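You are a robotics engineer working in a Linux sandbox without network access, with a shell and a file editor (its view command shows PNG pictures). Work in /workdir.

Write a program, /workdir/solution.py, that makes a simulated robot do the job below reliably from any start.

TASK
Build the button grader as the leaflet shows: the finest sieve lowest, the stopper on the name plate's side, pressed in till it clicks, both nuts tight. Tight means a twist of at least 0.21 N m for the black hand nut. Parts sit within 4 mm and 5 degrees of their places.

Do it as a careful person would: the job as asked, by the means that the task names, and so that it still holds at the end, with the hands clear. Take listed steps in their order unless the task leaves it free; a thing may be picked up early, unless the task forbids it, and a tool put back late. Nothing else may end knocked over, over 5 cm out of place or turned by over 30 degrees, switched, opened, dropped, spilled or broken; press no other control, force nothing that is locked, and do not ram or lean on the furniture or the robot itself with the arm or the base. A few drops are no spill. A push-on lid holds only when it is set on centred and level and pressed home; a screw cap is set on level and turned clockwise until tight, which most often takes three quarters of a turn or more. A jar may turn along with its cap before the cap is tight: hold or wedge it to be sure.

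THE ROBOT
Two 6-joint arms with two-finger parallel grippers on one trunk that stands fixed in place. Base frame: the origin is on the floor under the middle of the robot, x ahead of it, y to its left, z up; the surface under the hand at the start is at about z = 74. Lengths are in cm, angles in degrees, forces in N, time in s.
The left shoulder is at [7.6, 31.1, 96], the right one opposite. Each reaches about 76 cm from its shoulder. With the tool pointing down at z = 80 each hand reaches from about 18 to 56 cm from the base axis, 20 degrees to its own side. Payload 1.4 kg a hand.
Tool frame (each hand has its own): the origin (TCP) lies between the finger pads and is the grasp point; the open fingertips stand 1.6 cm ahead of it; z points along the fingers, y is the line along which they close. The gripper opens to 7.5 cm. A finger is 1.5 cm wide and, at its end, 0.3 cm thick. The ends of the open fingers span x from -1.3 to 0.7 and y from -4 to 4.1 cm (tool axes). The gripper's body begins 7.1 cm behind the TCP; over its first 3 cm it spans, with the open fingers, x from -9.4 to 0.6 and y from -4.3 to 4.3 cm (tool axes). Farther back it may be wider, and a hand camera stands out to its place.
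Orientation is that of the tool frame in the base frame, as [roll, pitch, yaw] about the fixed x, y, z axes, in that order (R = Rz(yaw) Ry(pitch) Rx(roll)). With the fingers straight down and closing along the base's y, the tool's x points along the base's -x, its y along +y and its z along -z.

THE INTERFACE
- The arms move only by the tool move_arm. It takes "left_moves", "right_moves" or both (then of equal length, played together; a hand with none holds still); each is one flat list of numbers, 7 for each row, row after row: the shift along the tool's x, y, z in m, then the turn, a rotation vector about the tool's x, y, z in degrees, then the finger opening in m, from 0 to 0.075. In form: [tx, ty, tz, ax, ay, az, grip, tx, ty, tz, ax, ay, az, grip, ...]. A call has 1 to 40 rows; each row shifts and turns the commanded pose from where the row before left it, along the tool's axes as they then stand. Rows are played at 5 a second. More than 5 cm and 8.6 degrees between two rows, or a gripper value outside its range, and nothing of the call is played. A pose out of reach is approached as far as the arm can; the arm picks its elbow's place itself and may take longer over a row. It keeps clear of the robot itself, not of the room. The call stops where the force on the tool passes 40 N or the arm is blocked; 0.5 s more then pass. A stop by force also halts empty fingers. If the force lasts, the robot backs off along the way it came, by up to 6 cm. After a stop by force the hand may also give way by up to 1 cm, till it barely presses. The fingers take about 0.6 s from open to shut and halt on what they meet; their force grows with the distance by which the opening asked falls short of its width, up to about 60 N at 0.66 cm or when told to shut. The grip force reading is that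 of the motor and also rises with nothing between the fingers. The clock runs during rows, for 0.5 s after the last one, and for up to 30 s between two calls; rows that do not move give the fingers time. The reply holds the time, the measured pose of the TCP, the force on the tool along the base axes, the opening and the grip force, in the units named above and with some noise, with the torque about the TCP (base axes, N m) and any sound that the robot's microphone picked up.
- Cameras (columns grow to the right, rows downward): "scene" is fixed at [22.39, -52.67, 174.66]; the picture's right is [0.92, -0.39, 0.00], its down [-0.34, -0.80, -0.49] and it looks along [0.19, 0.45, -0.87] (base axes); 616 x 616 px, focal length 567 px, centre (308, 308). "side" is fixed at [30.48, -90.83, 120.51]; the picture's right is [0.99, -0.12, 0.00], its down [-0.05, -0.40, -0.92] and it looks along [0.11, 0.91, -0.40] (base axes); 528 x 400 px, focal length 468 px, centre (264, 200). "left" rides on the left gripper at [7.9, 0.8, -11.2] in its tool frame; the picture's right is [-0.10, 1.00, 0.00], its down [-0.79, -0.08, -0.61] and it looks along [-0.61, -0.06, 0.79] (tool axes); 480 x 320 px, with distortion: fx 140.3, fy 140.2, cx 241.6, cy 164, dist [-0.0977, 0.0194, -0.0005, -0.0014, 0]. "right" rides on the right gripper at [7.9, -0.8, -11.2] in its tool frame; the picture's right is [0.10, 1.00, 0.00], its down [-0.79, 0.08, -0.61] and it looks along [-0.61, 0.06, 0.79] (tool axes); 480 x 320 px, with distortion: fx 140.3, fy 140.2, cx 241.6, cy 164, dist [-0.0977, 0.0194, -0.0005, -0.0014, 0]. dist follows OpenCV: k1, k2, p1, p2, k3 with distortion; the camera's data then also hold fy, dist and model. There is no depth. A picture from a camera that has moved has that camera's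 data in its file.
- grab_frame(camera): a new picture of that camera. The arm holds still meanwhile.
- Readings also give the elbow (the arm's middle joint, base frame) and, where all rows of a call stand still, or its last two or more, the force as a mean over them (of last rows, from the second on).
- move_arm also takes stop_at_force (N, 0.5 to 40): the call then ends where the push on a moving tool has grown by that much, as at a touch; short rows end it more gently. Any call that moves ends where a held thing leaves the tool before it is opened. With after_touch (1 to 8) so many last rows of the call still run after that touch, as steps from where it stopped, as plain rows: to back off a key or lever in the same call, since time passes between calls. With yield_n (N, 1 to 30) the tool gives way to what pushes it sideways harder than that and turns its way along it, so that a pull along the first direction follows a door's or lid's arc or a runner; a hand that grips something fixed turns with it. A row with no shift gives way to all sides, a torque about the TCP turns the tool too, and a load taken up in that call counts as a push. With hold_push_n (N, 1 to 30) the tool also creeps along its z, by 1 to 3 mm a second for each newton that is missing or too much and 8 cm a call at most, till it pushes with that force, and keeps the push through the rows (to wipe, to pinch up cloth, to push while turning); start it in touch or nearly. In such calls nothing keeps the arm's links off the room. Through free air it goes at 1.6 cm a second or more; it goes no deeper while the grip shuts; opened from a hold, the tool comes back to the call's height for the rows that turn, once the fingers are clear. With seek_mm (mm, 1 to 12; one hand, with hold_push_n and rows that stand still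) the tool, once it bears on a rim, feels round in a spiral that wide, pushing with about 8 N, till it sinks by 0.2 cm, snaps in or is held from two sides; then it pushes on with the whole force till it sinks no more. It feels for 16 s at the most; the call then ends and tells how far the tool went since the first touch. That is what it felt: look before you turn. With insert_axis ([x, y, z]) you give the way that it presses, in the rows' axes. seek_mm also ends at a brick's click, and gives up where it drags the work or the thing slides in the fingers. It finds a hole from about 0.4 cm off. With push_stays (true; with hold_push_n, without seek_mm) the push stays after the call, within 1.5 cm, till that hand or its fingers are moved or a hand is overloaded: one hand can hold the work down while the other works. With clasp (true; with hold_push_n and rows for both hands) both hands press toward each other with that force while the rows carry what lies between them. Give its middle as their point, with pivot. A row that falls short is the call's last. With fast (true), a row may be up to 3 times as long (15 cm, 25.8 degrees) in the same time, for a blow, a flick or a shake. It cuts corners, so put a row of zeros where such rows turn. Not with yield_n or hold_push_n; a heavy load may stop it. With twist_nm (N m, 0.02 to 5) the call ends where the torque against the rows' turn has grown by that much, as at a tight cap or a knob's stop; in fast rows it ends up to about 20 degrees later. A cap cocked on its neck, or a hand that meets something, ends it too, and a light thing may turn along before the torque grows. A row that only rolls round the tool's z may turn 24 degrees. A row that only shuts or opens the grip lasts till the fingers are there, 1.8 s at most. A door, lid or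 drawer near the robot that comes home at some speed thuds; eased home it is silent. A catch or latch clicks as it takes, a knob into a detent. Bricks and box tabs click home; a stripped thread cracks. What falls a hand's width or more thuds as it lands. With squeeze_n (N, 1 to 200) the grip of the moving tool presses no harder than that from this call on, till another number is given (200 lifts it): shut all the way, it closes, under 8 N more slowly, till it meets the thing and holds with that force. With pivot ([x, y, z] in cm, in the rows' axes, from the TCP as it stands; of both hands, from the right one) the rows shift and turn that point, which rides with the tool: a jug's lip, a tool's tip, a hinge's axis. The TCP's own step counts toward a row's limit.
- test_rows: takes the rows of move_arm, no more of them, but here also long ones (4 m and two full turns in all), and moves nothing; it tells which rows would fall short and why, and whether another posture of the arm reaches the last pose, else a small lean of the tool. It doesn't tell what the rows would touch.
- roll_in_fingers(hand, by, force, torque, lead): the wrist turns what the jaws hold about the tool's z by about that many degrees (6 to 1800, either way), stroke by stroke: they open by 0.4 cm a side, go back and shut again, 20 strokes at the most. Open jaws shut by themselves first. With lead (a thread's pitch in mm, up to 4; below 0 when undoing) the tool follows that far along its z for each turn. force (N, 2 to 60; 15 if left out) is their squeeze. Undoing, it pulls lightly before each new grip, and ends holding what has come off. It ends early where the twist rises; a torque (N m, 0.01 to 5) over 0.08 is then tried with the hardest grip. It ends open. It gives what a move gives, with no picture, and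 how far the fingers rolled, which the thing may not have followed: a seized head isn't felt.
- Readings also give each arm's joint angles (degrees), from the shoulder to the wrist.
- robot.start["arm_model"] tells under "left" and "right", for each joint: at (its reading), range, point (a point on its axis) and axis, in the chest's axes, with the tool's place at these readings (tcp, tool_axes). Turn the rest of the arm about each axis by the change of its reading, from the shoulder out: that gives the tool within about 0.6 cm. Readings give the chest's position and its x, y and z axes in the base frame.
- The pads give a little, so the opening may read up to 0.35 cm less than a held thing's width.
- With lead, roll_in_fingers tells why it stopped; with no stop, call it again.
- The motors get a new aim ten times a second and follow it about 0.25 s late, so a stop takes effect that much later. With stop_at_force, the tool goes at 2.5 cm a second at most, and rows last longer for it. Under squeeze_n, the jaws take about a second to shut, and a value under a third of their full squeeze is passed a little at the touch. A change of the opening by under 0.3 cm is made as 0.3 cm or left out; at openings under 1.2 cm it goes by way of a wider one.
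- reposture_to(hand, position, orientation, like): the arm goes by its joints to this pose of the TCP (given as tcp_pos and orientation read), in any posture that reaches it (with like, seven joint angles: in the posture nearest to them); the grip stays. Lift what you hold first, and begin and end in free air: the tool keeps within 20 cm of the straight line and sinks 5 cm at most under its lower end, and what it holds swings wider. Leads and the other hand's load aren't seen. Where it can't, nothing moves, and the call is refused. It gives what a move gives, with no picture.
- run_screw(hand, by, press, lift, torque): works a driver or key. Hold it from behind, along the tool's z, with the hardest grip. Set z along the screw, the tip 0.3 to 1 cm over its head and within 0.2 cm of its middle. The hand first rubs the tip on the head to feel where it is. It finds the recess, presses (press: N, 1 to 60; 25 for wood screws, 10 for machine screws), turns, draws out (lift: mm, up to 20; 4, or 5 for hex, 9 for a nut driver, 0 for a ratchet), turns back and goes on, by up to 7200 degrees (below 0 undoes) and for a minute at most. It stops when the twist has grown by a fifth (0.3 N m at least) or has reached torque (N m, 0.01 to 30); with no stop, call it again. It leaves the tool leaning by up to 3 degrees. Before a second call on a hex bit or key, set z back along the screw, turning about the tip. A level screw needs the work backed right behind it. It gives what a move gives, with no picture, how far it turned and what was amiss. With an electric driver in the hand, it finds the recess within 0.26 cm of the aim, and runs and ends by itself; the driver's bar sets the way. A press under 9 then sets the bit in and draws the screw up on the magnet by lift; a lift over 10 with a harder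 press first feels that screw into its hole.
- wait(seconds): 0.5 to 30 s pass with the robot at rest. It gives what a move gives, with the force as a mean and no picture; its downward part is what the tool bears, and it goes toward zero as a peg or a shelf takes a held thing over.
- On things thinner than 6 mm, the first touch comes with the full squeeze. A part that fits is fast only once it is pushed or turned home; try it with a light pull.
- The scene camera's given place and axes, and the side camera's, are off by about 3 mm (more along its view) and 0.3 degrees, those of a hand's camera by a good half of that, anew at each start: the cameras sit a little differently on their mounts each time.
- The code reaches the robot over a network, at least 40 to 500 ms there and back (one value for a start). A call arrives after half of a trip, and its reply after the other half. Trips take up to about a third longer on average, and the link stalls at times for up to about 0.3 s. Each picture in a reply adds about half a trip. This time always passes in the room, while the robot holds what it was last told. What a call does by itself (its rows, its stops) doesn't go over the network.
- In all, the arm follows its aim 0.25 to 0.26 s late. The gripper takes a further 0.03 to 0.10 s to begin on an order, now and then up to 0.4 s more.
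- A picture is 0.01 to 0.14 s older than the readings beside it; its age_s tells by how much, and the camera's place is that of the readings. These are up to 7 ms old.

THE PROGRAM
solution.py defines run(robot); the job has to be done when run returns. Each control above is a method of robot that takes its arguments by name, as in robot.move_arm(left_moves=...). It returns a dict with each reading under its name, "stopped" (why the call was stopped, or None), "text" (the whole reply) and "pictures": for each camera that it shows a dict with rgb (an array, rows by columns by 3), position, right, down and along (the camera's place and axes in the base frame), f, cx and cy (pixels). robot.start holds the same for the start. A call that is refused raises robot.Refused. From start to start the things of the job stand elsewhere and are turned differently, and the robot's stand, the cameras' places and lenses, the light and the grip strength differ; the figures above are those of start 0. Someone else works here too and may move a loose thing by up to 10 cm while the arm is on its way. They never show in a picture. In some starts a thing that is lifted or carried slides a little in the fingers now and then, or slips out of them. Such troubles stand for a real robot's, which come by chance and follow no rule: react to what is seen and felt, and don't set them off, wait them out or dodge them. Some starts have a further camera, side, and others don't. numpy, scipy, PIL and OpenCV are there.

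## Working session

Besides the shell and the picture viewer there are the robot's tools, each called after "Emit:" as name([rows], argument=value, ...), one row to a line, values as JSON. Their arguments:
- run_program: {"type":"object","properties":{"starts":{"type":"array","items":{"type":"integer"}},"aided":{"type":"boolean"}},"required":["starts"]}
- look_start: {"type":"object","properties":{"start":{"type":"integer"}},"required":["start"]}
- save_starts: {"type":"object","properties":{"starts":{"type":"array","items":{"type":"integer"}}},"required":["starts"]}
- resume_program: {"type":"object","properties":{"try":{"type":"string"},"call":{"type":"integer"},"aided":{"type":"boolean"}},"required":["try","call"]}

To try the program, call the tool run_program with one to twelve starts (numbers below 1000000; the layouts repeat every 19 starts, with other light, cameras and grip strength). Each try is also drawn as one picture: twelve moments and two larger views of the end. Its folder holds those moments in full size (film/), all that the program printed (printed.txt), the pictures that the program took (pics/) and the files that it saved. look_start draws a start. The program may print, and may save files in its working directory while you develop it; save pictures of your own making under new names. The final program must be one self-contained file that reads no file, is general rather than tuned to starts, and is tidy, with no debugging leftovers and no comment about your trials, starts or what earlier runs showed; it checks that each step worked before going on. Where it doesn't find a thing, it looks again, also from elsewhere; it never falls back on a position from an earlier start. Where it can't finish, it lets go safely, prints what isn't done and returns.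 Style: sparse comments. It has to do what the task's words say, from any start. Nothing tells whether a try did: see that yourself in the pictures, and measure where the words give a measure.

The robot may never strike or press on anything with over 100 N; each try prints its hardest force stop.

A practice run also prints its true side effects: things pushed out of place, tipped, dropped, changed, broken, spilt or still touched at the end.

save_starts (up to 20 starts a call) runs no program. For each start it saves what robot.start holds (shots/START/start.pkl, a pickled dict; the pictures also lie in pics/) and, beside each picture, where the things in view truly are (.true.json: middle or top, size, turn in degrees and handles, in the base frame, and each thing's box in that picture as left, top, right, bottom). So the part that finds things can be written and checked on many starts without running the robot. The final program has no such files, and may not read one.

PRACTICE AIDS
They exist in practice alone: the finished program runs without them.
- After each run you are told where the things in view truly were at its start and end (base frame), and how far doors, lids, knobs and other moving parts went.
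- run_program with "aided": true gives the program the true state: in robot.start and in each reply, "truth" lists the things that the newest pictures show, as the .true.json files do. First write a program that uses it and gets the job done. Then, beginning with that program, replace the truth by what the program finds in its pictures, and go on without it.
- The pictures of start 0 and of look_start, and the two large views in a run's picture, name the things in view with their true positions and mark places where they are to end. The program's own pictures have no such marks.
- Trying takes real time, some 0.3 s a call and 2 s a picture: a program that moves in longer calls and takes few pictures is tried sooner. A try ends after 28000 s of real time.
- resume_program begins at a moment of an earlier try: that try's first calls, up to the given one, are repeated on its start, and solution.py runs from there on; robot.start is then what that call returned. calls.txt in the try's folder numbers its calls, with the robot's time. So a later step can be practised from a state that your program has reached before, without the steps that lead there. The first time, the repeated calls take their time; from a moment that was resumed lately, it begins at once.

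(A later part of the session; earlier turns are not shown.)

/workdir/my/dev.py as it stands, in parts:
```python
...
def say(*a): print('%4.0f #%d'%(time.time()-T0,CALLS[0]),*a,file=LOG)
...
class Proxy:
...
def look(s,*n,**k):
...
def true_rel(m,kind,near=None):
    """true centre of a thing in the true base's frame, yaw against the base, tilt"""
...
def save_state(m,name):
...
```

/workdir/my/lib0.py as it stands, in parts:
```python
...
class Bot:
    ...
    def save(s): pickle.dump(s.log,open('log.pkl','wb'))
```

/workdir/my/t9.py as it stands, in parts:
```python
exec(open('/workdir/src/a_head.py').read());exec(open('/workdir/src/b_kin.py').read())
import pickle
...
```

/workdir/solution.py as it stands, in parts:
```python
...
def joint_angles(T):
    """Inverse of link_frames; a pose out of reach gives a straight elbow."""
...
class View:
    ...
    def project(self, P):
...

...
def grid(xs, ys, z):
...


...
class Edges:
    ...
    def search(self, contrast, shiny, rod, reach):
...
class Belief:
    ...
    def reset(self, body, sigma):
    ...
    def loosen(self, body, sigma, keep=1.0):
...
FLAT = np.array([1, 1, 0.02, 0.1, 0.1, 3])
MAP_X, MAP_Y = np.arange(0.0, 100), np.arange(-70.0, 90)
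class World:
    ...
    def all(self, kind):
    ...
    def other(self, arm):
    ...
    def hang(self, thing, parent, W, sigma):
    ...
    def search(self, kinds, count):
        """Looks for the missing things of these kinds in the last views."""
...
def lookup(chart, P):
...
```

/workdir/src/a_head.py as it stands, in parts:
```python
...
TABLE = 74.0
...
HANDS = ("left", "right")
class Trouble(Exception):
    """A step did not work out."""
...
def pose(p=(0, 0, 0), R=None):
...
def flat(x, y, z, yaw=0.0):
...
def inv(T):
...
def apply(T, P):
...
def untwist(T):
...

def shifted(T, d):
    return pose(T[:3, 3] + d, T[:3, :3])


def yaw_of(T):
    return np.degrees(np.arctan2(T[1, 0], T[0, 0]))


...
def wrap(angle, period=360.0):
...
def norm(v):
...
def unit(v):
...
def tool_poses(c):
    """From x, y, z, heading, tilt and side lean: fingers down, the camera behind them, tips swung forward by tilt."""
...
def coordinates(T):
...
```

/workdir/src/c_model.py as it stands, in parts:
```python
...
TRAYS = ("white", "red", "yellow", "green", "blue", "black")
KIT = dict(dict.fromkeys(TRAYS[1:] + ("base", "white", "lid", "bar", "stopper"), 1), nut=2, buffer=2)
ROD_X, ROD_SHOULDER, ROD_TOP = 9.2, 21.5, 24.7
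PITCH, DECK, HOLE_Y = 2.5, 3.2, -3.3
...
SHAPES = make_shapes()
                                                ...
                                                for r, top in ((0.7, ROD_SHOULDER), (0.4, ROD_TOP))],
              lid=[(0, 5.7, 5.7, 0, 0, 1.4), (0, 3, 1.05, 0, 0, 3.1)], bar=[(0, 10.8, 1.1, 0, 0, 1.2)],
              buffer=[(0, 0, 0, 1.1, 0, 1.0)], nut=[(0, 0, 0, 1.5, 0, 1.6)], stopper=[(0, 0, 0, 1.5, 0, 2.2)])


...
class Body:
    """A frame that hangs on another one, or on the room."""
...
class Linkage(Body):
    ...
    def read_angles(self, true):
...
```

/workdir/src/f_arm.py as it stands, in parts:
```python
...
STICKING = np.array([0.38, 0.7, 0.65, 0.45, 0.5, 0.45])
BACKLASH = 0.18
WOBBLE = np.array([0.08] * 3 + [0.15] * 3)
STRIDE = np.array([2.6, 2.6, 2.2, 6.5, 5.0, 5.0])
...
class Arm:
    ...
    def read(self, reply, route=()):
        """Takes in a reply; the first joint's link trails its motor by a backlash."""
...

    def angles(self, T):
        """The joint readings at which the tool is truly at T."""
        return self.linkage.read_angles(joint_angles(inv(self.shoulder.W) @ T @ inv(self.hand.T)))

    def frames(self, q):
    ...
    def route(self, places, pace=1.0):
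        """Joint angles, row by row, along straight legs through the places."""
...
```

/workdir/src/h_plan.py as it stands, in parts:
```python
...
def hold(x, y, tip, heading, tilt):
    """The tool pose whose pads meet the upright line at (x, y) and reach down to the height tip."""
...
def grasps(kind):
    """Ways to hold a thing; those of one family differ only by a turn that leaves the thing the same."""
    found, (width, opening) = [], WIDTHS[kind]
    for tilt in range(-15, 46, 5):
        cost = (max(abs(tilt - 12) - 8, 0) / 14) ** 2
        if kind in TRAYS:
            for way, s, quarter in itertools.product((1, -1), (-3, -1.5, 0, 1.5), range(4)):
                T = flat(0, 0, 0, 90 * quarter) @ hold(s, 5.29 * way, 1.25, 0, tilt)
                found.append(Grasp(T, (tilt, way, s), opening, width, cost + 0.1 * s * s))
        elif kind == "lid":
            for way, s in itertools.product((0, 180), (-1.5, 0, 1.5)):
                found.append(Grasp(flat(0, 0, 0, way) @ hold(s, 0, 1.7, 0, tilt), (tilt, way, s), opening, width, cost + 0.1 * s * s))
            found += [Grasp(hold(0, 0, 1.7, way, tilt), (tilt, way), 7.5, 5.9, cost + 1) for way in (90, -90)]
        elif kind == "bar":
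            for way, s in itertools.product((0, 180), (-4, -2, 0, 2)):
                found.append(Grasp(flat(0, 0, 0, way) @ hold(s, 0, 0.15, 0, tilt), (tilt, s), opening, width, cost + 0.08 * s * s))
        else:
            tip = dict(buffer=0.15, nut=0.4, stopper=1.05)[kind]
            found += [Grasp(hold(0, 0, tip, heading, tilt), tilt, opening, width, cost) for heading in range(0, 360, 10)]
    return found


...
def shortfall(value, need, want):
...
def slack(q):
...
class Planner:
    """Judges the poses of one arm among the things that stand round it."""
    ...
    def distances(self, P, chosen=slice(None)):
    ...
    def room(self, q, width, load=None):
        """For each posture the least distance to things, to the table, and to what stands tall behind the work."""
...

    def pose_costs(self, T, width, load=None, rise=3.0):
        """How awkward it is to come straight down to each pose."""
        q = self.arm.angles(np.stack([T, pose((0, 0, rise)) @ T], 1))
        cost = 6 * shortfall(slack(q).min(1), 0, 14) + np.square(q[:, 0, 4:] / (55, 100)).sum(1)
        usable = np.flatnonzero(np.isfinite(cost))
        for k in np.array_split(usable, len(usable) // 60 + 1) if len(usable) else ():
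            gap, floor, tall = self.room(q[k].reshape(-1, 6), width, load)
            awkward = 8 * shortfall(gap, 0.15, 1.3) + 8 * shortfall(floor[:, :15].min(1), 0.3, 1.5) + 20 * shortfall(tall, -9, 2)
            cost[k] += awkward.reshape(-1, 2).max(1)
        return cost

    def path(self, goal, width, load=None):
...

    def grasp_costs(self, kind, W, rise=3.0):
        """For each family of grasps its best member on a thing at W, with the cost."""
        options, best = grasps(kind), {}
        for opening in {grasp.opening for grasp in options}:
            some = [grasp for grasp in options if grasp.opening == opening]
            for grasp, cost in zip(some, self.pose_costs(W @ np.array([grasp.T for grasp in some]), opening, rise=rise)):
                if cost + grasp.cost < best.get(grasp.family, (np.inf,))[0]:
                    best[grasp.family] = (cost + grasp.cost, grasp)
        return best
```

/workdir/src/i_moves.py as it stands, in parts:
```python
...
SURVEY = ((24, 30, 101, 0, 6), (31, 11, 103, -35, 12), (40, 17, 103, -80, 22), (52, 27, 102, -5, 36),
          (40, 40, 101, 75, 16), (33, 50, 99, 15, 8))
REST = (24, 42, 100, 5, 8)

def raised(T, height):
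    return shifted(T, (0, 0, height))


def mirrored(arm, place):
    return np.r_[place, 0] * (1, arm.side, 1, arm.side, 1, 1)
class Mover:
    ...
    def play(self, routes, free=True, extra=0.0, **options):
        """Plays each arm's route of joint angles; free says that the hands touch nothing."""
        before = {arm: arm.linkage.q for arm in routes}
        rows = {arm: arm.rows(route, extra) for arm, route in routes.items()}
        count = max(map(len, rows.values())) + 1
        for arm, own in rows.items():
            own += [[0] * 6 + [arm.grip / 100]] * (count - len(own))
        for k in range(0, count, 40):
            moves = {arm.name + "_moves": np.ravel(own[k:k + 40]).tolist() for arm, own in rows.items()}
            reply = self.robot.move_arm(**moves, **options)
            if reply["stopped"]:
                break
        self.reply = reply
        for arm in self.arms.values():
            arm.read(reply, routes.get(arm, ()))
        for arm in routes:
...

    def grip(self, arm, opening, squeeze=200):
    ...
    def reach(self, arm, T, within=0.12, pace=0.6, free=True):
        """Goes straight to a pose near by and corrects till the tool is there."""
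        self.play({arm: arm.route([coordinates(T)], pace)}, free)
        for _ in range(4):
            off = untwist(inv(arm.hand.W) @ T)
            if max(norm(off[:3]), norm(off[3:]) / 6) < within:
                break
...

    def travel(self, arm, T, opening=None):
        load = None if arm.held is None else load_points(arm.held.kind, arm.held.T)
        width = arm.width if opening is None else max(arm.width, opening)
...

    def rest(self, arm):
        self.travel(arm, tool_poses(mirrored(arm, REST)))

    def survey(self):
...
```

View /tmp/a.png

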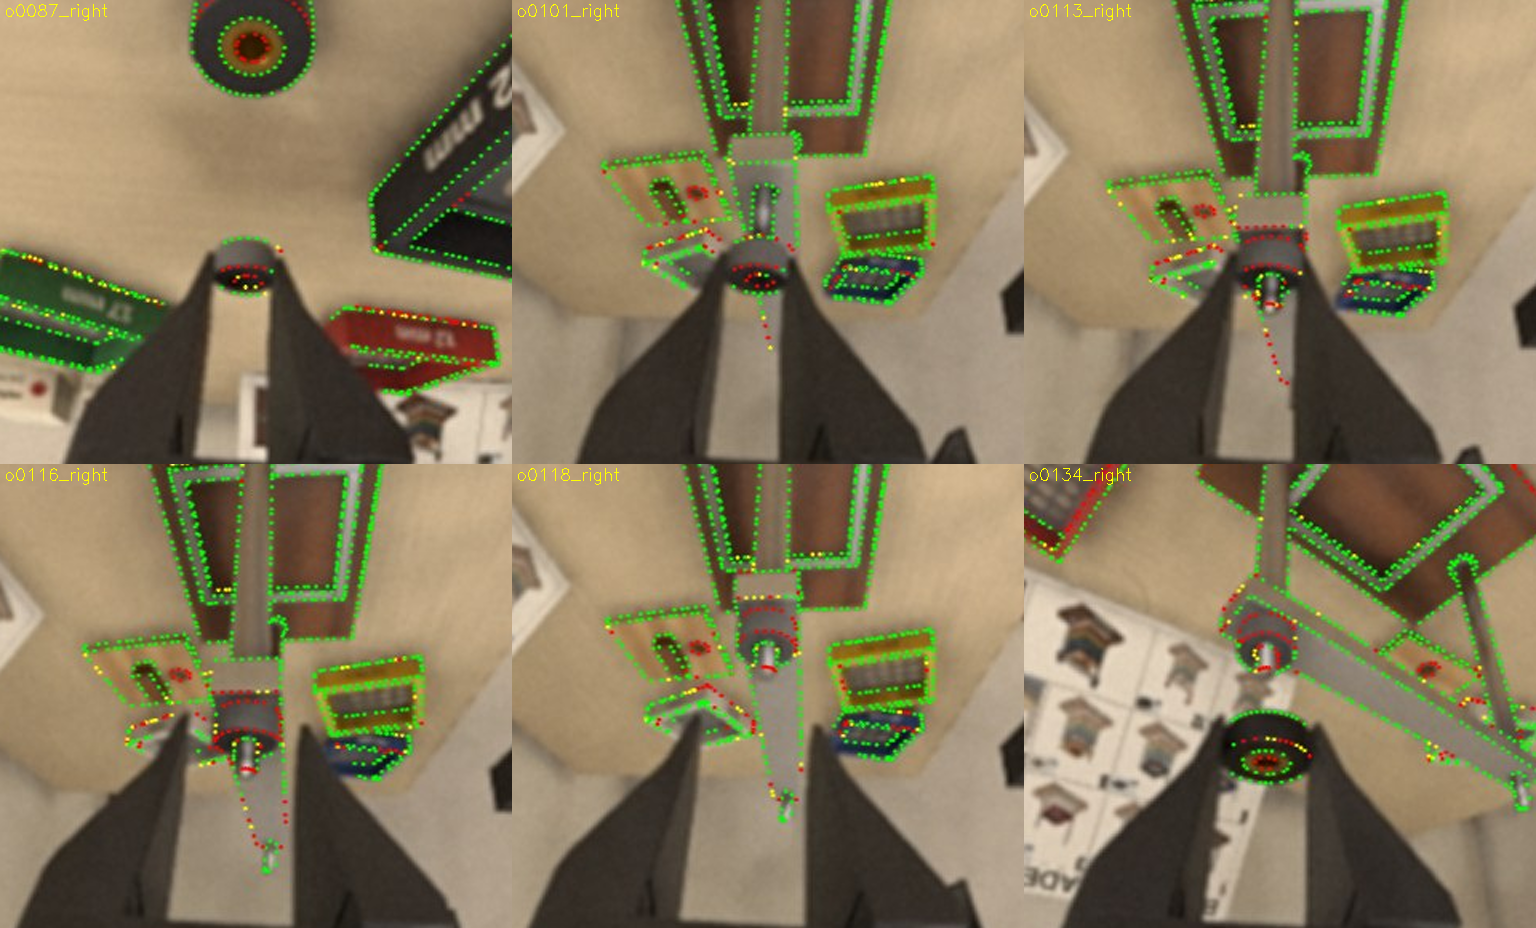

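```bash
cd /workdir && python3 - <<'EOF'
import re
p='src/h_plan.py';s=open(p).read()
s=s.replace('''    def pose_costs(self, T, width, load=None, rise=3.0):
        """How awkward it is to come straight down to each pose."""
        q = self.arm.angles(np.stack([T, pose((0, 0, rise)) @ T], 1))
        cost = 6 * shortfall(slack(q).min(1), 0, 14) + np.square(q[:, 0, 4:] / (55, 100)).sum(1)
        usable = np.flatnonzero(np.isfinite(cost))
        for k in np.array_split(usable, len(usable) // 60 + 1) if len(usable) else ():
            gap, floor, tall = self.room(q[k].reshape(-1, 6), width, load)
            awkward = 8 * shortfall(gap, 0.15, 1.3) + 8 * shortfall(floor[:, :15].min(1), 0.3, 1.5) + 20 * shortfall(tall, -9, 2)
            cost[k] += awkward.reshape(-1, 2).max(1)
        return cost
''','''    def pose_costs(self, width, *stages):
        """How awkward each of several short moves is; a stage holds one pose of each."""
        T = np.stack(stages, 1)
        cost = np.full(len(T), np.inf)
        usable = np.flatnonzero(slack(self.arm.rough_angles(T)).min(1) > -6)
        q = self.arm.angles(T[usable])
        cost[usable] = 6 * shortfall(slack(q).min(1), 0, 14) + np.square(q[:, 0, 4:] / (55, 100)).sum(1)
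        q, usable = q[np.isfinite(cost[usable])], np.flatnonzero(np.isfinite(cost))
        for k in range(0, len(usable), 60):
            gap, floor, tall = self.room(q[k:k + 60].reshape(-1, 6), width)
            awkward = 8 * shortfall(gap, 0.15, 1.3) + 8 * shortfall(floor[:, :15].min(1), 0.3, 1.5) + 20 * shortfall(tall, -9, 2)
            cost[usable[k:k + 60]] += awkward.reshape(-1, len(stages)).max(1)
        return cost
''')
s=s[:s.index('    def grasp_costs')]+'''    def grasp_costs(self, kind, W, rise):
        """For each family of grasps its best member on a thing at W, with the cost."""
        options, best = grasps(kind), {}
        for opening in {grasp.opening for grasp in options}:
            some = [grasp for grasp in options if grasp.opening == opening]
            T = W @ np.array([grasp.T for grasp in some])
            for grasp, cost in zip(some, self.pose_costs(opening, T, raised(T, rise))):
                if cost + grasp.cost < best.get(grasp.family, (np.inf,))[0]:
                    best[grasp.family] = (cost + grasp.cost, grasp)
        return best

    def stroke_costs(self, W, rise):
        """For each tilt the grasp from which a nut at W turns clockwise best, with the cost and the angle."""
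        options, best = grasps("nut"), {}
        T = W @ np.array([grasp.T for grasp in options])
        costs = self.pose_costs(options[0].opening, T, raised(T, rise)).reshape(-1, 36)
        for steps in range(3, 12):
            worst = np.max([np.roll(costs, k, 1) for k in range(steps + 1)], 0).ravel()
            for grasp, cost in zip(options, worst + 10 * shortfall(steps, 2, 12)):
                if cost + grasp.cost < best.get(grasp.family, (np.inf,))[0]:
                    best[grasp.family] = (cost + grasp.cost, grasp, 10 * steps)
        return best

    def clear(self, kind, W):
        """Whether a thing at W would stand free on the table."""
        P = apply(W, SHAPES[kind].points[SHAPES[kind].points[:, 2] < 3.1][::3])
        return self.distances(P).min() > 2.2 and lookup(self.world.table, P).min() > 2
'''
s=s.replace("    for tilt in range(-15, 46, 5):\n        cost = (max(abs(tilt - 12) - 8, 0) / 14) ** 2\n","    for tilt in range(-15, 56 if kind in TRAYS else 46, 5):\n        cost = (max(abs(tilt - 12) - 8, 0) / 14) ** 2\n")
s=s.replace("for way, s, quarter in itertools.product((1, -1), (-3, -1.5, 0, 1.5), range(4)):\n                T = flat(0, 0, 0, 90 * quarter) @ hold(s, 5.29 * way, 1.25, 0, tilt)",
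"for way, s, quarter in itertools.product((1, -1), (-3, -1.5, 0, 1.5), range(4)):\n                T = flat(0, 0, 0, 90 * quarter) @ hold(s, 5.29 * way, max(1.25, 0.07 * tilt - 1.9), 0, tilt)")
open(p,'w').write(s)

p='src/a_head.py';s=open(p).read()
s=s.replace('''def shifted(T, d):
    return pose(T[:3, 3] + d, T[:3, :3])
''','''def shifted(T, d):
    return pose(d) @ T


def raised(T, height):
    return shifted(T, (0, 0, height))
''')
open(p,'w').write(s)

p='src/f_arm.py';s=open(p).read()
s=s.replace('''    def angles(self, T):
        """The joint readings at which the tool is truly at T."""
        return self.linkage.read_angles(joint_angles(inv(self.shoulder.W) @ T @ inv(self.hand.T)))
''','''    def rough_angles(self, T):
        return joint_angles(inv(self.shoulder.W) @ T @ inv(self.hand.T))

    def angles(self, T):
        """The joint readings at which the tool is truly at T."""
        return self.linkage.read_angles(self.rough_angles(T))

    def lead_for(self, push):
        """By how much the command must lead each joint for the tool to push down with so many newtons."""
        motion = self.linkage.motion()[:, :6]
        rise = motion[2] + np.cross(motion[3:].T, self.hand.W[:3, 3])[:, 2]
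        return -push * np.degrees(rise) / 100 / STIFFNESS
''')
s=s.replace("BACKLASH = 0.18\n","STIFFNESS = np.radians([80, 80, 80, 10, 10, 10])\nBACKLASH = 0.18\n")
open(p,'w').write(s)

p='src/c_model.py';s=open(p).read()
s=s.replace("lid=[(0, 5.7, 5.7, 0, 0, 1.4), (0, 3, 1.05, 0, 0, 3.1)], bar=[(0, 10.8, 1.1, 0, 0, 1.2)],\n",
"lid=[(0, 5.7, 5.7, 0, 0, 1.4), (0, 3, 1.05, 0, 0, 3.1)], bar=[(0, 10.8, 1.1, 0, 0, 1.2)],\n              handle=[(0, 3, 1.05, 0, 0, 3.1)],\n")
open(p,'w').write(s)

p='src/i_moves.py';s=open(p).read()
s=s.replace('''def raised(T, height):
    return shifted(T, (0, 0, height))


''','')
s=s.replace('''        if reply["stopped"]:
            raise Trouble(f"a move was stopped: {reply['stopped']}")
''','''        if reply["stopped"] and "twist_nm" not in options:
            raise Trouble(f"a move was stopped: {reply['stopped']}")
''')
s=s.replace('''    def rest(self, arm):
        self.travel(arm, tool_poses(mirrored(arm, REST)))
''','''    def slide(self, arm, T, pace=0.4, free=True):
        self.play({arm: arm.route([coordinates(T)], pace)}, free)

    def rest(self, arm):
        if norm(arm.place - mirrored(arm, REST)) > 6:
            self.travel(arm, tool_poses(mirrored(arm, REST)))
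''')
s=s.replace('''        self.play({arm: arm.route([coordinates(T)], pace)}, free)
        for _ in range(4):
            off''','''        self.slide(arm, T, pace, free)
        for _ in range(4):
            off''')
s=s.replace('''    def travel(self, arm, T, opening=None):
''','''    def travel(self, arm, T, opening=None):
''')
open(p,'w').write(s)
EOF
cat > src/j_parts.py <<'EOF'


# ---------------------------------------------------------------- picking and placing

SEATS = [(kind, pose((0, 0, 3.3 + PITCH * k))) for k, kind in enumerate(TRAYS)] \
    + [("lid", pose((0, 0, 18.3))), ("stopper", pose((0, HOLE_Y, 18.85))), ("bar", pose((0, 0, ROD_SHOULDER)))] \
    + [(kind, pose((s * ROD_X, 0, z))) for kind, z in (("buffer", 22.7), ("nut", 23.7)) for s in (1, -1)]
# Heights over its seat: where a part that is out of line is stopped, and below which it has surely entered.
ENTRY = dict(dict.fromkeys(TRAYS + ("lid",), (0.5, 0.25)), stopper=(0.8, 0.6), bar=(3.2, 2.85), buffer=(2.0, 1.65), nut=(1.0, 0.84))
TRIALS = [(0, 0), (0, 0), (1, 0), (-1, 0), (0, 1), (0, -1), (1.7, 1), (-1.7, -1), (-1.7, 1), (1.7, -1)]
HOVER = 4.5
Move = collections.namedtuple("Move", "cost arm pick place")


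def spread(thing, shift, lean, turn, height=None):
    return np.array([shift, shift, shift if height is None else height, lean, lean, turn * (thing.shape.radius > 3)])


def seen(support, least=0.3):
    wanted, got = support
    return got > least * wanted + 1


def gap_under(thing, G):
    """How far the highest part of a thing is over its place."""
    off = inv(G) @ thing.W
    return off[2, 3] + np.abs(off[2, :2]) @ thing.shape.high[:2] * (thing.shape.radius > 3)


def best_move(picks, places):
    moves = [Move(picks[key][0] + places[key][0], key[0], picks[key][1], places[key][1]) for key in picks if key in places]
    return min(moves, key=lambda move: move.cost, default=Move(np.inf, None, None, None))


class Handler(Mover):
    def __init__(self, robot):
        super().__init__(robot)
        self.base, self.built = None, []

    @property
    def loose(self):
        return [thing for thing in self.world.things if thing.parent is None and thing is not self.base]

    def goal(self, kind, seat):
        """A part's seat, shifted toward the middle of the part that it nests in."""
        under = [thing for thing in self.built if thing.kind in TRAYS + ("lid",)]
        if not under or kind not in TRAYS + ("lid", "stopper"):
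            return self.base.W @ seat
        share, T = 1.0 if kind == "stopper" else 0.7, under[-1].T
        return self.base.W @ flat(*share * T[:2, 3], 0, share * yaw_of(T)) @ seat

    def options(self, kind, W, things, rise=HOVER, turning=False):
        """The ways in which either hand can hold a thing at W."""
        found = {}
        for arm in self.arms.values():
            planner = Planner(self.world, arm, things, False)
            costs = planner.stroke_costs(W, rise) if turning else planner.grasp_costs(kind, W, rise)
            found.update({(arm, family): entry for family, entry in costs.items()})
        return found

    def seat_options(self, kind, G, things):
        if kind == "stopper":
            things = [Body(thing.W, kind="handle") if thing.kind == "lid" else thing for thing in things]
        return self.options(kind, G, things, ENTRY[kind][0] + 1.0, kind == "nut")

    def others(self, thing):
        return [other for other in self.world.things if other is not thing]

    def spots(self, thing, things, count):
        """Free places on the table, most of them where both hands reach."""
        planner, random, found = Planner(self.world, self.arms["left"], things, False), np.random.default_rng(len(self.built)), []
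        for attempt in range(1500):
            centre = thing.W[:2, 3] if attempt % 3 == 2 else (36, 0)
            W = flat(*random.normal(centre, np.array([7, 12]) * (1 + attempt / 500)), TABLE, random.uniform(0, 360))
            if 22 < W[0, 3] < 62 and planner.clear(thing.kind, W):
                found.append(W)
                if len(found) == count:
                    break
        return found

    def best_detour(self, thing, picks, places, later=(), keep_free=()):
        """The best place at which to set a thing down on its way, with the move that takes it there."""
        things, best = self.others(thing), (np.inf, None, None)
        for k, W in enumerate(self.spots(thing, things + list(keep_free), 40)):
            here = self.options(thing.kind, W, things + list(later))
            first = best_move(picks, here)
            onward = best_move(here, places).cost if places else min((entry[0] for entry in here.values()), default=np.inf)
            cost = first.cost + min(onward, 40 + 0.3 * norm(W[:2, 3] - (36, 0)))
            if cost < best[0]:
                best = (cost, first, W)
            if k >= 12 and best[0] < min(entry[0] for entry in picks.values()) + 12:
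                break
        return best

    def sight(self, arm, thing, sigma, *cameras):
        """Measures a thing anew; returns its support."""
        self.belief.loosen(thing, sigma)
        return self.world.look(arm.name, *cameras)[1][thing]

    def lose(self, thing, why):
        self.world.things.remove(thing)
        raise Trouble(f"the {thing.kind} {why}")

    def pick(self, thing, move):
        """Takes a thing, whose axes are first renamed to suit the grasp at its goal."""
        arm, grasp, world = move.arm, move.place, self.world
        world.hang(thing, None, thing.W @ move.pick.T @ inv(grasp.T), spread(thing, 0.15, 0.1, 0.6, 0.02))
        self.rest(world.other(arm))
        self.travel(arm, raised(thing.W @ grasp.T, HOVER), grasp.opening)
        for height in (2.3, 0):
            if not seen(self.sight(arm, thing, spread(thing, 0.05, 0, 0.2, 0))):
                self.lose(thing, "is not where it was")
            self.reach(arm, raised(thing.W @ grasp.T, height), 0.12 + 0.04 * height)
        self.grip(arm, 0, 6 if thing.kind == "buffer" else 200)
        if abs(arm.width - grasp.width) > 0.4:
            self.lose(thing, "was not gripped")
        self.sight(arm, thing, spread(thing, 0.15, 0.15, 1.8, 0.015))
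        world.hang(thing, arm.hand, thing.W, spread(thing, 0.06, 1.0, 0.7))
        arm.held = thing
        self.slide(arm, raised(arm.hand.W, HOVER - 0.5), 0.5)
        self.check_hold(arm)

    def check_hold(self, arm, *cameras):
        thing = arm.held
        support = self.sight(arm, thing, spread(thing, 0.03, 0.3, 0.2), *cameras)
        if arm.width < 0.4:
            arm.held = None
            self.lose(thing, "has slipped out")
        return support

    def carry(self, arm, G, height):
        self.travel(arm, raised(G, height) @ inv(arm.held.T))
        self.check_hold(arm)

    def let_go(self, arm, parent):
        thing = arm.held
        self.grip(arm, min(arm.width + 1.7, 7.5))
        arm.held = None
        self.world.hang(thing, parent, thing.W, spread(thing, 0.08, 0.6, 0.8))

    def withdraw(self, arm, height=3.2):
        self.slide(arm, raised(arm.hand.W, height), 0.5)

    def set_down(self, arm, W):
        thing = arm.held
        self.carry(arm, W, 3)
        self.reach(arm, raised(W, 0.7) @ inv(thing.T), 0.25)
        self.slide(arm, raised(W, -0.15) @ inv(thing.T), 0.2, False)
        self.let_go(arm, None)
        self.world.hang(thing, None, flat(*thing.W[:2, 3], TABLE, yaw_of(thing.W)), spread(thing, 0.2, 0.1, 1.5, 0.02))
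        self.withdraw(arm)
        if not seen(self.sight(arm, thing, np.zeros(6))):
            self.lose(thing, "did not stay where it was set down")

    def fetch(self, kind, seat):
        """Takes a part so that it can go to its seat, setting it down on the way where the grip has to change."""
        G = self.goal(kind, seat)
        for detours in range(4):
            parts = [thing for thing in self.loose if thing.kind == kind]
            places = self.seat_options(kind, G, self.others(parts[0]))
            if not places:
                raise Trouble(f"no hand reaches the seat of the {kind}")
            picks = {thing: self.options(kind, thing.W, self.others(thing)) for thing in parts}
            thing = min(parts, key=lambda part: (best_move(picks[part], places).cost, -len(picks[part])))
            if not picks[thing]:
                raise Trouble(f"no hand reaches the {kind}")
            move = best_move(picks[thing], places)
            least = sum(min(entry[0] for entry in found.values()) for found in (picks[thing], places))
            if move.cost > least + 5 + 4 * detours:
                cost, first, W = self.best_detour(thing, picks[thing], places)
                if cost + 3 < move.cost:
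                    self.pick(thing, first)
                    self.set_down(first.arm, W)
                    continue
            if move.arm:
                self.pick(thing, move)
                return move.arm
        raise Trouble(f"found no way to bring the {kind} to its seat")

    def enter(self, arm, seat):
        """Lines the held part up in free air and lowers it; where it lands on a rim, lifts it and tries close by."""
        thing = arm.held
        blocked, entered = ENTRY[thing.kind]

        def aim(height, offset):
            return raised(self.goal(thing.kind, seat), height) @ flat(*offset, 0) @ inv(thing.T)

        self.carry(arm, self.goal(thing.kind, seat), blocked + 1.0)
        for trial in TRIALS:
            offset = np.array(trial) * (0.11 if thing.shape.radius > 3 else 0.15)
            for _ in range(3):
                self.reach(arm, aim(blocked + 0.5, offset), 0.07)
                self.check_hold(arm)
                off = untwist(inv(aim(blocked + 0.5, offset) @ thing.T) @ thing.W)
                if norm(off[:2]) < 0.11 and abs(off[2]) < 0.3:
                    break
            self.slide(arm, aim(entered - 0.45, offset), 0.15, False)
            self.check_hold(arm)
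            if gap_under(thing, self.goal(thing.kind, seat)) < entered:
                return
            self.slide(arm, aim(blocked + 0.9, offset), 0.3, False)
        raise Trouble(f"the {thing.kind} would not go in")

    def seated(self, arm, thing, seat):
        support = self.sight(arm, thing, spread(thing, 0.03, 0.2, 0.2))
        G = self.goal(thing.kind, seat)
        off = inv(G) @ thing.W
        turned = thing.shape.radius > 3 and abs(yaw_of(off)) > 3
        return seen(support, 0.3 if thing.kind != "buffer" else 0.05) and gap_under(thing, G) < 0.25 and norm(off[:2, 3]) < 0.35 and not turned
EOF
cat > src/k_base.py <<'EOF'


# ---------------------------------------------------------------- drawing the base near

GYRATION = 10.0
PULLS = np.array([(s, length * np.cos(a), length * np.sin(a)) for s in (1, -1) for length in (4, 8)
                  for a in np.radians(np.arange(0, 360, 30))])
# Heading off the line toward the other rod, and tilt, of a hand that takes a rod low down.
ROD_GRASPS = np.array(list(itertools.product(range(-66, 67, 22), (63, 72))), float)
ROD_HEIGHT = 8.5


def flats(B):
    """Poses on the table from an array of x, y and yaw."""
    return tool_poses(np.stack(np.broadcast_arrays(B[..., 0], B[..., 1], TABLE, B[..., 2], 0, 0), -1)) * (-1, 1, -1, 1)


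def dragged(B, pulls, steps=4):
    """The places that a base slides through while one of its rods is pulled."""
    way = [B]
    for _ in range(steps):
        turn = np.radians(way[-1][..., 2])
        lever = ROD_X * pulls[..., :1] * np.stack([-np.sin(turn), np.cos(turn)], -1)
        step = pulls[..., 1:] / steps
        spin = (lever * step).sum(-1, keepdims=True) / (GYRATION ** 2 + ROD_X ** 2)
        way.append(way[-1] + np.concatenate([step - spin * lever, np.degrees(spin)], -1))
    return np.stack(np.broadcast_arrays(*way), -2)


def rod_grasps(B, end):
    """Tool poses that hold the rod at one end of a base."""
    B, end = B[..., None, :], np.asarray(end)[..., None]
    turn = np.radians(B[..., 2])
    return tool_poses(np.stack(np.broadcast_arrays(
        B[..., 0] + end * ROD_X * np.cos(turn), B[..., 1] + end * ROD_X * np.sin(turn), TABLE + ROD_HEIGHT,
        B[..., 2] + 90 + 90 * end + ROD_GRASPS[:, 0], ROD_GRASPS[:, 1], 0), -1))


def intrusion(B, P):
    """How deep the deepest of the points lies inside each base's outline."""
    W = flats(B)
    local = np.einsum("...ni,...ij->...nj", P[:, :2] - W[..., None, :2, 3], W[..., :2, :2])
    return (SHAPES["base"].high[:2] - np.abs(local)).min(-1).max(-1)


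class Hauler(Handler):
    def top_cost(self, B):
        """How awkward the bar and the nuts would be with the base at each place."""
        W, arms = flats(B), self.arms.values()
        options = [grasp for grasp in grasps("bar") if grasp.family[0] in (10, 20, 30, 40) and grasp.family[1] in (-2, 0)]
        T = raised(W, ROD_SHOULDER + 4.2)[:, None] @ np.array([grasp.T for grasp in options])
        q = np.array([arm.rough_angles(T) for arm in arms])
        bar = 6 * shortfall(slack(q), 0, 14) + np.square(q[..., 4:] / (55, 100)).sum(-1) + [grasp.cost for grasp in options]
        cost = np.minimum(bar.min((0, 2)), 12)
        for end in (1, -1):
            rod = W[:, :2, 3] + end * ROD_X * W[:, :2, 0]
            away = np.min([norm(rod - arm.origin[:2, 3]) for arm in arms], 0)
            cost += np.clip(away - 43, 0, 4) ** 2 / 8 + np.maximum(away - 47, 0) + np.maximum(33 - away, 0)
        return cost

    def plan_pulls(self, banned):
        """A beam search for the pulls that bring the base well within reach; returns them with the places passed."""
        start = np.array([*self.base.W[:2, 3], yaw_of(self.base.W)])
        outline = np.array([(x, y, 0, 1) for x in (-11.5, -4, 4, 11.5) for y in (-7, 0, 7)]).T
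        parts = [apply(thing.W, thing.shape.points[thing.shape.rank < 20 / len(thing.shape.rank)]) for thing in self.loose]
        B, effort, hits, pulls = start[None], np.zeros(1), np.zeros((1, len(parts)), bool), np.zeros((1, 0), int)
        best = (self.top_cost(B)[0] - 1, pulls[0])
        for level in range(6):
            before, pull = np.divmod(np.arange(len(B) * len(PULLS)), len(PULLS))
            way = dragged(B[before], PULLS[pull])[:, ::2]
            margin = lookup(self.world.table, np.swapaxes(flats(way) @ outline, -1, -2)).min(-1)
            T = rod_grasps(way[:, ::2], PULLS[pull, :1])
            ease = np.max([slack(arm.rough_angles(T)).min(1) for arm in self.arms.values()], (0, 2))
            keep = (margin[:, 1:].min(1) >= np.minimum(margin[:, 0], 3)) & (ease > 4) & ~(np.isin(pull, banned) & (level == 0))
            if not keep.any():
                break
            before, pull, way = before[keep], pull[keep], way[keep]
            hits = hits[before] | np.array([intrusion(way[:, 1:], P).max(1) > -1.5 for P in parts]).T
            B, pulls = way[:, -1], np.c_[pulls[before], pull]
            effort = effort[before] + 0.3 + 0.03 * norm(PULLS[pull, 1:]) + shortfall(ease[keep], 3, 12)
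            total = self.top_cost(B) + effort + 0.8 * hits.sum(1)
            order = np.argsort(total)
            order = order[np.sort(np.unique((B[order] / (2.5, 2.5, 12)).round(), axis=0, return_index=True)[1])[:30]]
            if total[order[0]] < best[0]:
                best = (total[order[0]], pulls[order[0]])
            B, effort, hits, pulls = B[order], effort[order], hits[order], pulls[order]
        places = [start]
        for pull in best[1]:
            places += list(dragged(places[-1], PULLS[pull])[1:])
        return best[1], np.array(places)

    def stand_ins(self, B):
        base = Body(flats(B), kind="base")
        return [base] + [Body(thing.T, base, thing.kind) for thing in self.built]

    def pull(self, pull, way):
        """Takes a rod low down and draws it; returns False where no hand can."""
        ends = rod_grasps(way[[0, -1]], pull[0])
        back = ends[0].copy()
        back[:, :2, 3] -= 4.5 * unit(back[:, :2, 2])
        costs = {arm: Planner(self.world, arm, neighbour=False).pose_costs(3.4, ends[0], back)
                 + Planner(self.world, arm, self.loose, False).pose_costs(3.4, ends[1]) for arm in self.arms.values()}
        arm = min(costs, key=lambda arm: costs[arm].min())
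        k, base = costs[arm].argmin(), self.base
        if np.isinf(costs[arm][k]):
            return False
        grasp, ready = inv(base.W) @ ends[0][k], inv(base.W) @ back[k]
        self.rest(self.world.other(arm))
        self.travel(arm, base.W @ ready, 3.4)
        if not seen(self.sight(arm, base, spread(base, 0.05, 0, 0.2, 0))):
            raise Trouble("the base is not where it was")
        self.reach(arm, base.W @ ready, 0.3)
        self.reach(arm, base.W @ grasp, 0.2)
        self.grip(arm, 0, 35)
        if abs(arm.width - 1.35) > 0.4:
            raise Trouble("the rod was not gripped")
        for B in way[1:]:
            self.slide(arm, flats(B) @ grasp, 0.25, False)
            W = arm.hand.W @ inv(grasp)
            rod = apply(W, (pull[0] * ROD_X, 0, ROD_HEIGHT))[:2] - apply(base.W, (pull[0] * ROD_X, 0, 0))[:2]
            now = dragged(np.array([*base.W[:2, 3], yaw_of(base.W)]), np.r_[pull[0], rod])[-1]
            self.world.hang(base, None, flats(now), spread(base, 0.4, 0.15, 3, 0.02))
            self.world.look(arm.name, "scene")
        self.slide(arm, arm.hand.W, 0.25, False)
        self.grip(arm, 3.4)
        self.slide(arm, shifted(arm.hand.W, np.r_[-4.5 * unit(arm.hand.W[:2, 2]), 0]))
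        if not seen(self.sight(arm, base, spread(base, 0.2, 0.05, 1, 0), "scene")):
            raise Trouble("lost sight of the base")
        return True

    def draw_near(self):
        """Walks the base, rod by rod, to where the hands can work on its top; parts in the way are set aside first."""
        banned = []
        for _ in range(30):
            pulls, way = self.plan_pulls(banned)
            if not len(pulls):
                return
            near = [thing for thing in self.loose if intrusion(way[1:5], apply(thing.W, thing.shape.points)).max() > -1.2]
            if near:
                thing = near[0]
                picks, later = self.options(thing.kind, thing.W, self.others(thing)), self.stand_ins(way[-1])
                seat = next(seat for kind, seat in SEATS[len(self.built):] if kind == thing.kind)
                places = self.seat_options(thing.kind, later[0].W @ seat, later) if thing.kind == "bar" else {}
                _, move, W = self.best_detour(thing, picks, places, later, [Body(flats(B), kind="base") for B in way]) \
                    if picks else (0, None, None)
                if move:
                    self.pick(thing, move)
                    self.set_down(move.arm, W)
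                    continue
            banned = [] if not near and self.pull(PULLS[pulls[0]], way[:5]) else banned + [pulls[0]]
EOF
cat > src/l_job.py <<'EOF'


# ---------------------------------------------------------------- the job

THREAD = 0.125
TIGHT = 0.45


class Builder(Hauler):
    def press_stopper(self, arm, seat):
        thing = arm.held
        T = self.goal("stopper", seat) @ inv(thing.T)
        for push in (6, 12, 18, 24, 30, 34):
            self.play({arm: [arm.angles(T)] * 2}, False, arm.lead_for(push))
            self.check_hold(arm)
        self.play({arm: [arm.angles(T)] * 2}, False)

    def turn(self, arm, nut, grasp, start, end, step=7, sink=0.0, free=False, **options):
        angles = np.linspace(start, end, int(abs(end - start) / step) + 2)[1:]
        self.play({arm: [arm.angles(raised(nut.W, -sink) @ flat(0, 0, 0, a) @ grasp) for a in angles]}, free, **options)

    def screw(self, arm, seat):
        """Starts the nut that the hand holds on its rod, runs it down stroke by stroke and tightens it."""
        nut, G = arm.held, self.goal("nut", seat)
        held = inv(nut.T)
        T = G @ flat(0, 0, gap_under(nut, G), yaw_of(inv(G) @ nut.W))
        for sweep in range(0, 120, 10):
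            if slack(arm.angles(T @ flat(0, 0, 0, -sweep - 10) @ held)) < 3:
                break
        self.turn(arm, Body(T), held, 0, -sweep, 5, 0.25)
        self.let_go(arm, self.base)
        self.world.hang(nut, self.base, G @ flat(0, 0, gap_under(nut, G)), spread(nut, 0.03, 0.3, 0, 0.06))
        self.run_down(arm, nut, seat)

    def run_down(self, arm, nut, seat):
        G = self.goal("nut", seat)
        strokes = Planner(self.world, arm, self.others(nut)).stroke_costs(nut.W, 0.3)
        _, grasp, sweep = min(strokes.values(), key=lambda entry: entry[0])
        self.withdraw(arm, 2)
        self.travel(arm, raised(nut.W @ grasp.T, 2), 4.4)
        turned, first = 0, gap_under(nut, G)
        for stroke in range(int(3600 / sweep)):
            if stroke % 3 == 0:
                self.belief.loosen(self.base, spread(self.base, 0.03, 0, 0.15, 0))
                if not seen(self.sight(arm, nut, spread(nut, 0, 0, 0, 0.04))):
                    self.lose(nut, "is not on its rod")
            self.reach(arm, nut.W @ grasp.T, 0.15)
            self.grip(arm, 0)
            self.turn(arm, nut, grasp.T, 0, -sweep, sink=0.1, twist_nm=0.25)
            at = float(np.clip(wrap(yaw_of(inv(nut.W) @ arm.hand.W @ inv(grasp.T))), -sweep, 0))
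            while self.reply["stopped"] or arm.torque[2] > 0.22:
                if arm.torque[2] > TIGHT or at < -sweep:
                    break
                for _ in range(3):
                    self.turn(arm, nut, grasp.T, at, at - 3, 1.5)
                    self.play({arm: []}, False)
                    at -= 3
                    if arm.torque[2] > 0.22:
                        break
            tight = arm.torque[2] > TIGHT
            nut.T = raised(nut.T, THREAD * at / 360)
            turned -= at
            self.turn(arm, nut, grasp.T, at, at + 2 * tight)
            self.grip(arm, 4.4)
            if tight:
                self.withdraw(arm, 2)
                return
            self.turn(arm, nut, grasp.T, at, 0, free=True)
        raise Trouble("the nut did not come tight")

    def install(self, kind, seat):
        arm = self.fetch(kind, seat)
        thing = arm.held
        self.enter(arm, seat)
        if kind == "nut":
            self.screw(arm, seat)
        else:
            if kind == "stopper":
                self.press_stopper(arm, seat)
            elif kind in ("bar", "buffer"):
                self.slide(arm, raised(self.goal(kind, seat), -0.15) @ inv(thing.T), 0.3, False)
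                self.check_hold(arm)
            self.let_go(arm, self.base)
            self.withdraw(arm)
        if not self.seated(arm, thing, seat):
            self.world.hang(thing, None, thing.W, spread(thing, 0.1, 1, 1))
            raise Trouble(f"the {kind} does not sit in its place")
        self.built.append(thing)

    def find_missing(self):
        """Looks, from ever more places, till all things are known."""
        world = self.world

        def missing():
            return [kind for kind, count in KIT.items() if len(world.all(kind)) < count]

        if missing():
            world.look("scene", *HANDS)
            world.search(missing(), 5)
        for place, arm in itertools.product(SURVEY, self.arms.values()):
            if not missing():
                return
            self.rest(world.other(arm))
            self.travel(arm, tool_poses(mirrored(arm, place)))
            world.look(arm.name, "scene")
            world.search(missing(), 4)
        if missing():
            raise Trouble("cannot find: " + ", ".join(missing()))

    def recover(self):
        """Empties the hands."""
        for arm in self.arms.values():
            thing = arm.held
            if thing and arm.width > 0.4:
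                spots = self.spots(thing, self.others(thing), 30)
                T = np.array(spots) @ inv(thing.T)
                costs = Planner(self.world, arm).pose_costs(arm.width + 1.7, T, raised(T, 3))
                self.set_down(arm, spots[costs.argmin()])
            elif thing:
                arm.held = None
                self.world.things.remove(thing)
            if arm.grip < 2.5:
                self.grip(arm, min(arm.width + 2.5, 7.5))

    def step(self):
        kind, seat = SEATS[len(self.built)]
        self.find_missing()
        self.base = self.world.all("base")[0]
        if kind == "lid":
            self.draw_near()
        self.install(kind, seat)

    def build(self):
        self.survey()
        while len(self.built) < len(SEATS):
            self.step()
EOF
cat > my/dev2.py <<'EOF'
def wrapm(cls,name,before=None,after=None):
    f=getattr(cls,name)
    def g(s,*a,**k):
        if before: before(s,*a,**k)
        r=f(s,*a,**k)
        if after: after(s,r,*a,**k)
        return r
    setattr(cls,name,g)
def xy(T): return np.r_[T[:2,3],yaw_of(T)].round(1)
def tr(s,th):
    t=true_rel(s,th.kind,th.W[:3,3]+(0,0,th.shape.middle[2]))
    return '' if t is None else 'TRUE %s %s %s'%(t[0]-(0,0,th.shape.middle[2]),t[1],t[2])
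def a_sight(s,r,arm,th,sigma,*c):
    rel=untwist(inv(s.base.W)@th.W) if th is not s.base else xy(th.W)
    say('  sight',th.kind,r.round(),'rel',rel,tr(s,th) if th is not s.base else xy(getattr(s,'tb',np.eye(4))),'hand' if arm.held is th else '', untwist(s.T0@th.T) if arm.held is th and hasattr(s,'T0') else '')
    if th is s.base: true_rel(s,'base')
wrapm(Handler,'sight',None,a_sight)
def b_pick(s,th,m): s.T0=m.place.T;say('pick',th.kind,xy(th.W),m.arm.name,'%.1f'%m.cost,m.pick.family)
wrapm(Handler,'pick',b_pick)
wrapm(Handler,'set_down',lambda s,a,W:say('set_down',xy(W)))
wrapm(Handler,'enter',lambda s,a,W:say('enter'),lambda s,r,a,W:(say('entered'),save_state(s,'in%d'%len(s.built))))
wrapm(Handler,'let_go',lambda s,a,p:say('let_go'))
wrapm(Handler,'best_detour',None,lambda s,r,*a:say('detour',a[0].kind,'%.1f'%r[0]))
wrapm(Hauler,'plan_pulls',None,lambda s,r,b:say('pulls',PULLS[r[0]].round().tolist(),r[1][0],r[1][-1],s.top_cost(r[1][[0,-1]])))
wrapm(Hauler,'pull',None,lambda s,r,p,w:say('pulled',r,'wanted',w[-1],'got',xy(s.base.W)))
wrapm(Builder,'step',lambda s:(save_state(s,'step%d'%len(s.built)),say('==',SEATS[len(s.built)][0])))
wrapm(Builder,'turn',None,lambda s,r,a,n,g,x,y,*p,**k:k.get('free') or say('  turn %.0f %.0f'%(x,y),a.torque,'lag',a.lag-a.bias,'h %.2f'%(n.W[2,3]-97.7)))
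wrapm(Mover,'grip',None,lambda s,r,a,o,*k:o or say('  width',a.width))
KP=[]
def a_play(s,r,routes,*a,**k):
    for arm in routes:
        if s.reply['stopped']: continue
        M=arm.linkage.motion()[:,:6];P=arm.hand.W[:3,3];v=M[:3].T+np.cross(M[3:].T,P)
        F=np.array(s.reply[arm.name+'_contact_force']);KP.append(np.r_[arm.lag,np.degrees(v@F/100+M[3:].T@arm.torque),F,arm.torque])
wrapm(Mover,'play',None,a_play)
def finish(m):
    np.save('kp.npy',np.array(KP))
EOF
cat > my/r1.py <<'EOF'
def run(robot):
    m=Builder(Proxy(robot))
    try: m.build()
    except Exception: say(traceback.format_exc());print(traceback.format_exc()[-300:])
    finish(m)
EOF
cat > mk.sh <<'EOF'
#!/bin/sh
cat src/*.py my/dev.py my/dev2.py "$@" > solution.py
EOF
./mk.sh my/r1.py; python3 -c "import solution"; rm -f log.txt
cat > my/off.py <<'EOF'
import pickle,time,sys,glob,json
for f in sorted(glob.glob('/workdir/src/*.py')): exec(compile(open(f).read(),f,'exec'))
np.set_printoptions(precision=2,suppress=True,linewidth=170)
NAME={'grader base':'base','white catch pan':'white','wooden lid':'lid','cross bar':'bar','rubber buffer':'buffer','orange stopper':'stopper','black hand nut':'nut'}
def true_things(truths):
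    o={}
    for truth in truths:
      for t in truth:
        k=NAME.get(t['name'],t['name'].split()[0])
        if k in SHAPES and 'box' not in t['name']: o[(k,tuple(t['centre']))]=Body(flat(*t['centre'][:2],TABLE,t['yaw']),None,k)
    return list(o.values())
def draw(e,k=2):
    im=cv2.resize(e.view.rgb[:,:,::-1].astype(np.uint8),None,fx=k,fy=k,interpolation=cv2.INTER_CUBIC)
    if len(e.owner):
      W=np.array([b.W for b in e.bodies])[e.owner];uv=e.view.project(np.einsum('nij,nj->ni',W[:,:3,:3],e.local)+W[:,:3,3])
      for u,h in zip(uv,e.match):
        cv2.circle(im,tuple(int(round(((x+.5)*k-.5)*16)) for x in u),12,(0,255,0) if h>.5 else (0,255,255) if h>.15 else (0,0,255),-1,cv2.LINE_AA,4)
    return im
def load(k,run='007'): return pickle.load(open('/workdir/runs/%s_start%d/log.pkl'%(run,k),'rb'))
def truth_builder(k):
    class Rb: start=pickle.load(open('/workdir/shots/%d/start.pkl'%k,'rb'))
    m=Builder(Rb);w=m.world;tr=[json.load(open(f)) for f in glob.glob('/workdir/shots/%d/pics/*.true.json'%k)]
    w.things=true_things([t if isinstance(t,list) else t['things'] for t in tr])
    for b in w.things: w.belief.reset(b,FLAT)
    m.base=w.all('base')[0]
    return m
def load_state(path):
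    class U(pickle.Unpickler):
        def persistent_load(s,p): return SHAPES[p[1]] if p[0]=='shape' else globals()[p[1]]
    m=object.__new__(Builder);n,d=U(open(path,'rb')).load();m.__dict__.update(d)
    return m
def xy(T): return np.r_[T[:2,3],yaw_of(T)].round(1)
EOF
cat > my/w1.py <<'EOF'
exec(open('/workdir/my/off.py').read())
for k in range(19):
    m=truth_builder(k);w=m.world;P=grid(MAP_X,MAP_Y,TABLE);b=m.base.W
    w.table=np.minimum(P[...,0]-min(t.W[0,3] for t in w.things)+3,b[0,3]+18-P[...,0])
    for kind,seat in SEATS[:6]:
        th=w.all(kind)[0];w.hang(th,m.base,m.base.W@seat,FLAT);m.built.append(th)
    t0=time.time();p,way=m.plan_pulls([])
    print(k,way[0].round(),way[-1].round(),m.top_cost(way[[0,-1]]).round(1),PULLS[p].round().astype(int).tolist(),[t.kind for t in m.loose if len(p) and intrusion(way[1:],apply(t.W,t.shape.points)).max()>-1.2],'%.1fs'%(time.time()-t0))
EOF
export OMP_NUM_THREADS=1 OPENBLAS_NUM_THREADS=1; python3 my/w1.py
```

```text
0 [ 49.  15. -84.] [ 44.  26. -57.] [10.  1.] [[-1, -7, 4], [1, 0, 8]] ['bar'] 2.6s
1 [ 45.   9. 177.] [ 34.   3. 207.] [8.  0.1] [[1, -8, 0], [1, 0, -8], [1, -2, -3]] ['bar'] 1.7s
2 [  43.   13. -172.] [  34.    3. -144.] [4.4 0. ] [[1, -4, -7], [1, -4, -7]] ['bar'] 2.0s
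3 [ 46.   6. -90.] [  43.   -1. -100.] [6.  1.1] [[1, -4, -7]] ['bar'] 1.9s
4 [  58.   -1. -100.] [ 45.  22. -72.] [34.9  1.9] [[-1, -7, 4], [-1, -7, 4], [-1, -4, 7], [-1, 0, 8]] ['lid'] 1.8s
5 [ 53.  17. -91.] [ 45.  27. -66.] [21.9  1.7] [[-1, -7, 4], [-1, -3, 2], [1, -2, 3]] ['lid'] 1.4s
6 [60. 10. 39.] [45. -0. 84.] [39.3  2.3] [[-1, -2, -3], [1, -8, 0], [1, -7, -4], [1, -4, 0]] ['bar', 'stopper'] 1.5s
7 [ 53.   6. -95.] [  43.    1. -100.] [26.2  0.8] [[1, -8, 0], [-1, -8, 0], [1, -2, -3]] ['stopper'] 2.0s
8 [ 39.  20. -95.] [  33.    5. -109.] [4.9 0.2] [[1, -4, -7], [1, -4, -7]] [] 1.5s
9 [ 44.  14. -83.] [  42.    2. -111.] [3.4 0.8] [[-1, 4, -7], [1, -7, -4]] [] 1.5s
10 [ 60.   8. -95.] [  41.    1. -112.] [38.6  0.7] [[1, -8, 0], [1, -8, 0], [-1, -8, 0], [-1, -3, -2]] ['stopper'] 1.7s
11 [ 54.  10. 179.] [ 42.   6. 232.] [16.1  0.9] [[1, -8, 0], [1, 0, -8], [-1, -4, 7], [1, 0, -4]] ['bar'] 1.3s
12 [ 49.   6. -83.] [  43.    2. -103.] [9.4 0.8] [[1, -8, 0], [-1, -2, -3]] [] 1.8s
13 [ 50.  11. -91.] [ 43.  24. -72.] [19.6  1.3] [[-1, -3, 2], [-1, -4, 7], [-1, -2, 3]] [] 1.6s
14 [ 52.   6. -91.] [ 42.  17. -70.] [23.3  1.3] [[-1, -8, 0], [1, -4, 7], [-1, -2, 3]] [] 1.7s
15 [ 53.   8. -94.] [ 43.  -3. -80.] [26.2  0.8] [[-1, -4, -7], [1, -7, -4], [-1, -8, 0]] [] 1.5s
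16 [ 49.   5. -88.] [ 43.  -1. -98.] [9.3 1.1] [[-1, -3, -2], [1, -7, -4]] [] 1.5s
17 [48. 15. 87.] [38.  1. 57.] [14.7  0. ] [[-1, -4, -7], [-1, -7, -4], [-1, -3, -2]] [] 1.4s
18 [ 49.   4. -97.] [ 42.  20. -69.] [18.5  0.9] [[-1, -4, 7], [-1, -4, 7], [-1, -3, 2]] [] 1.3s
```

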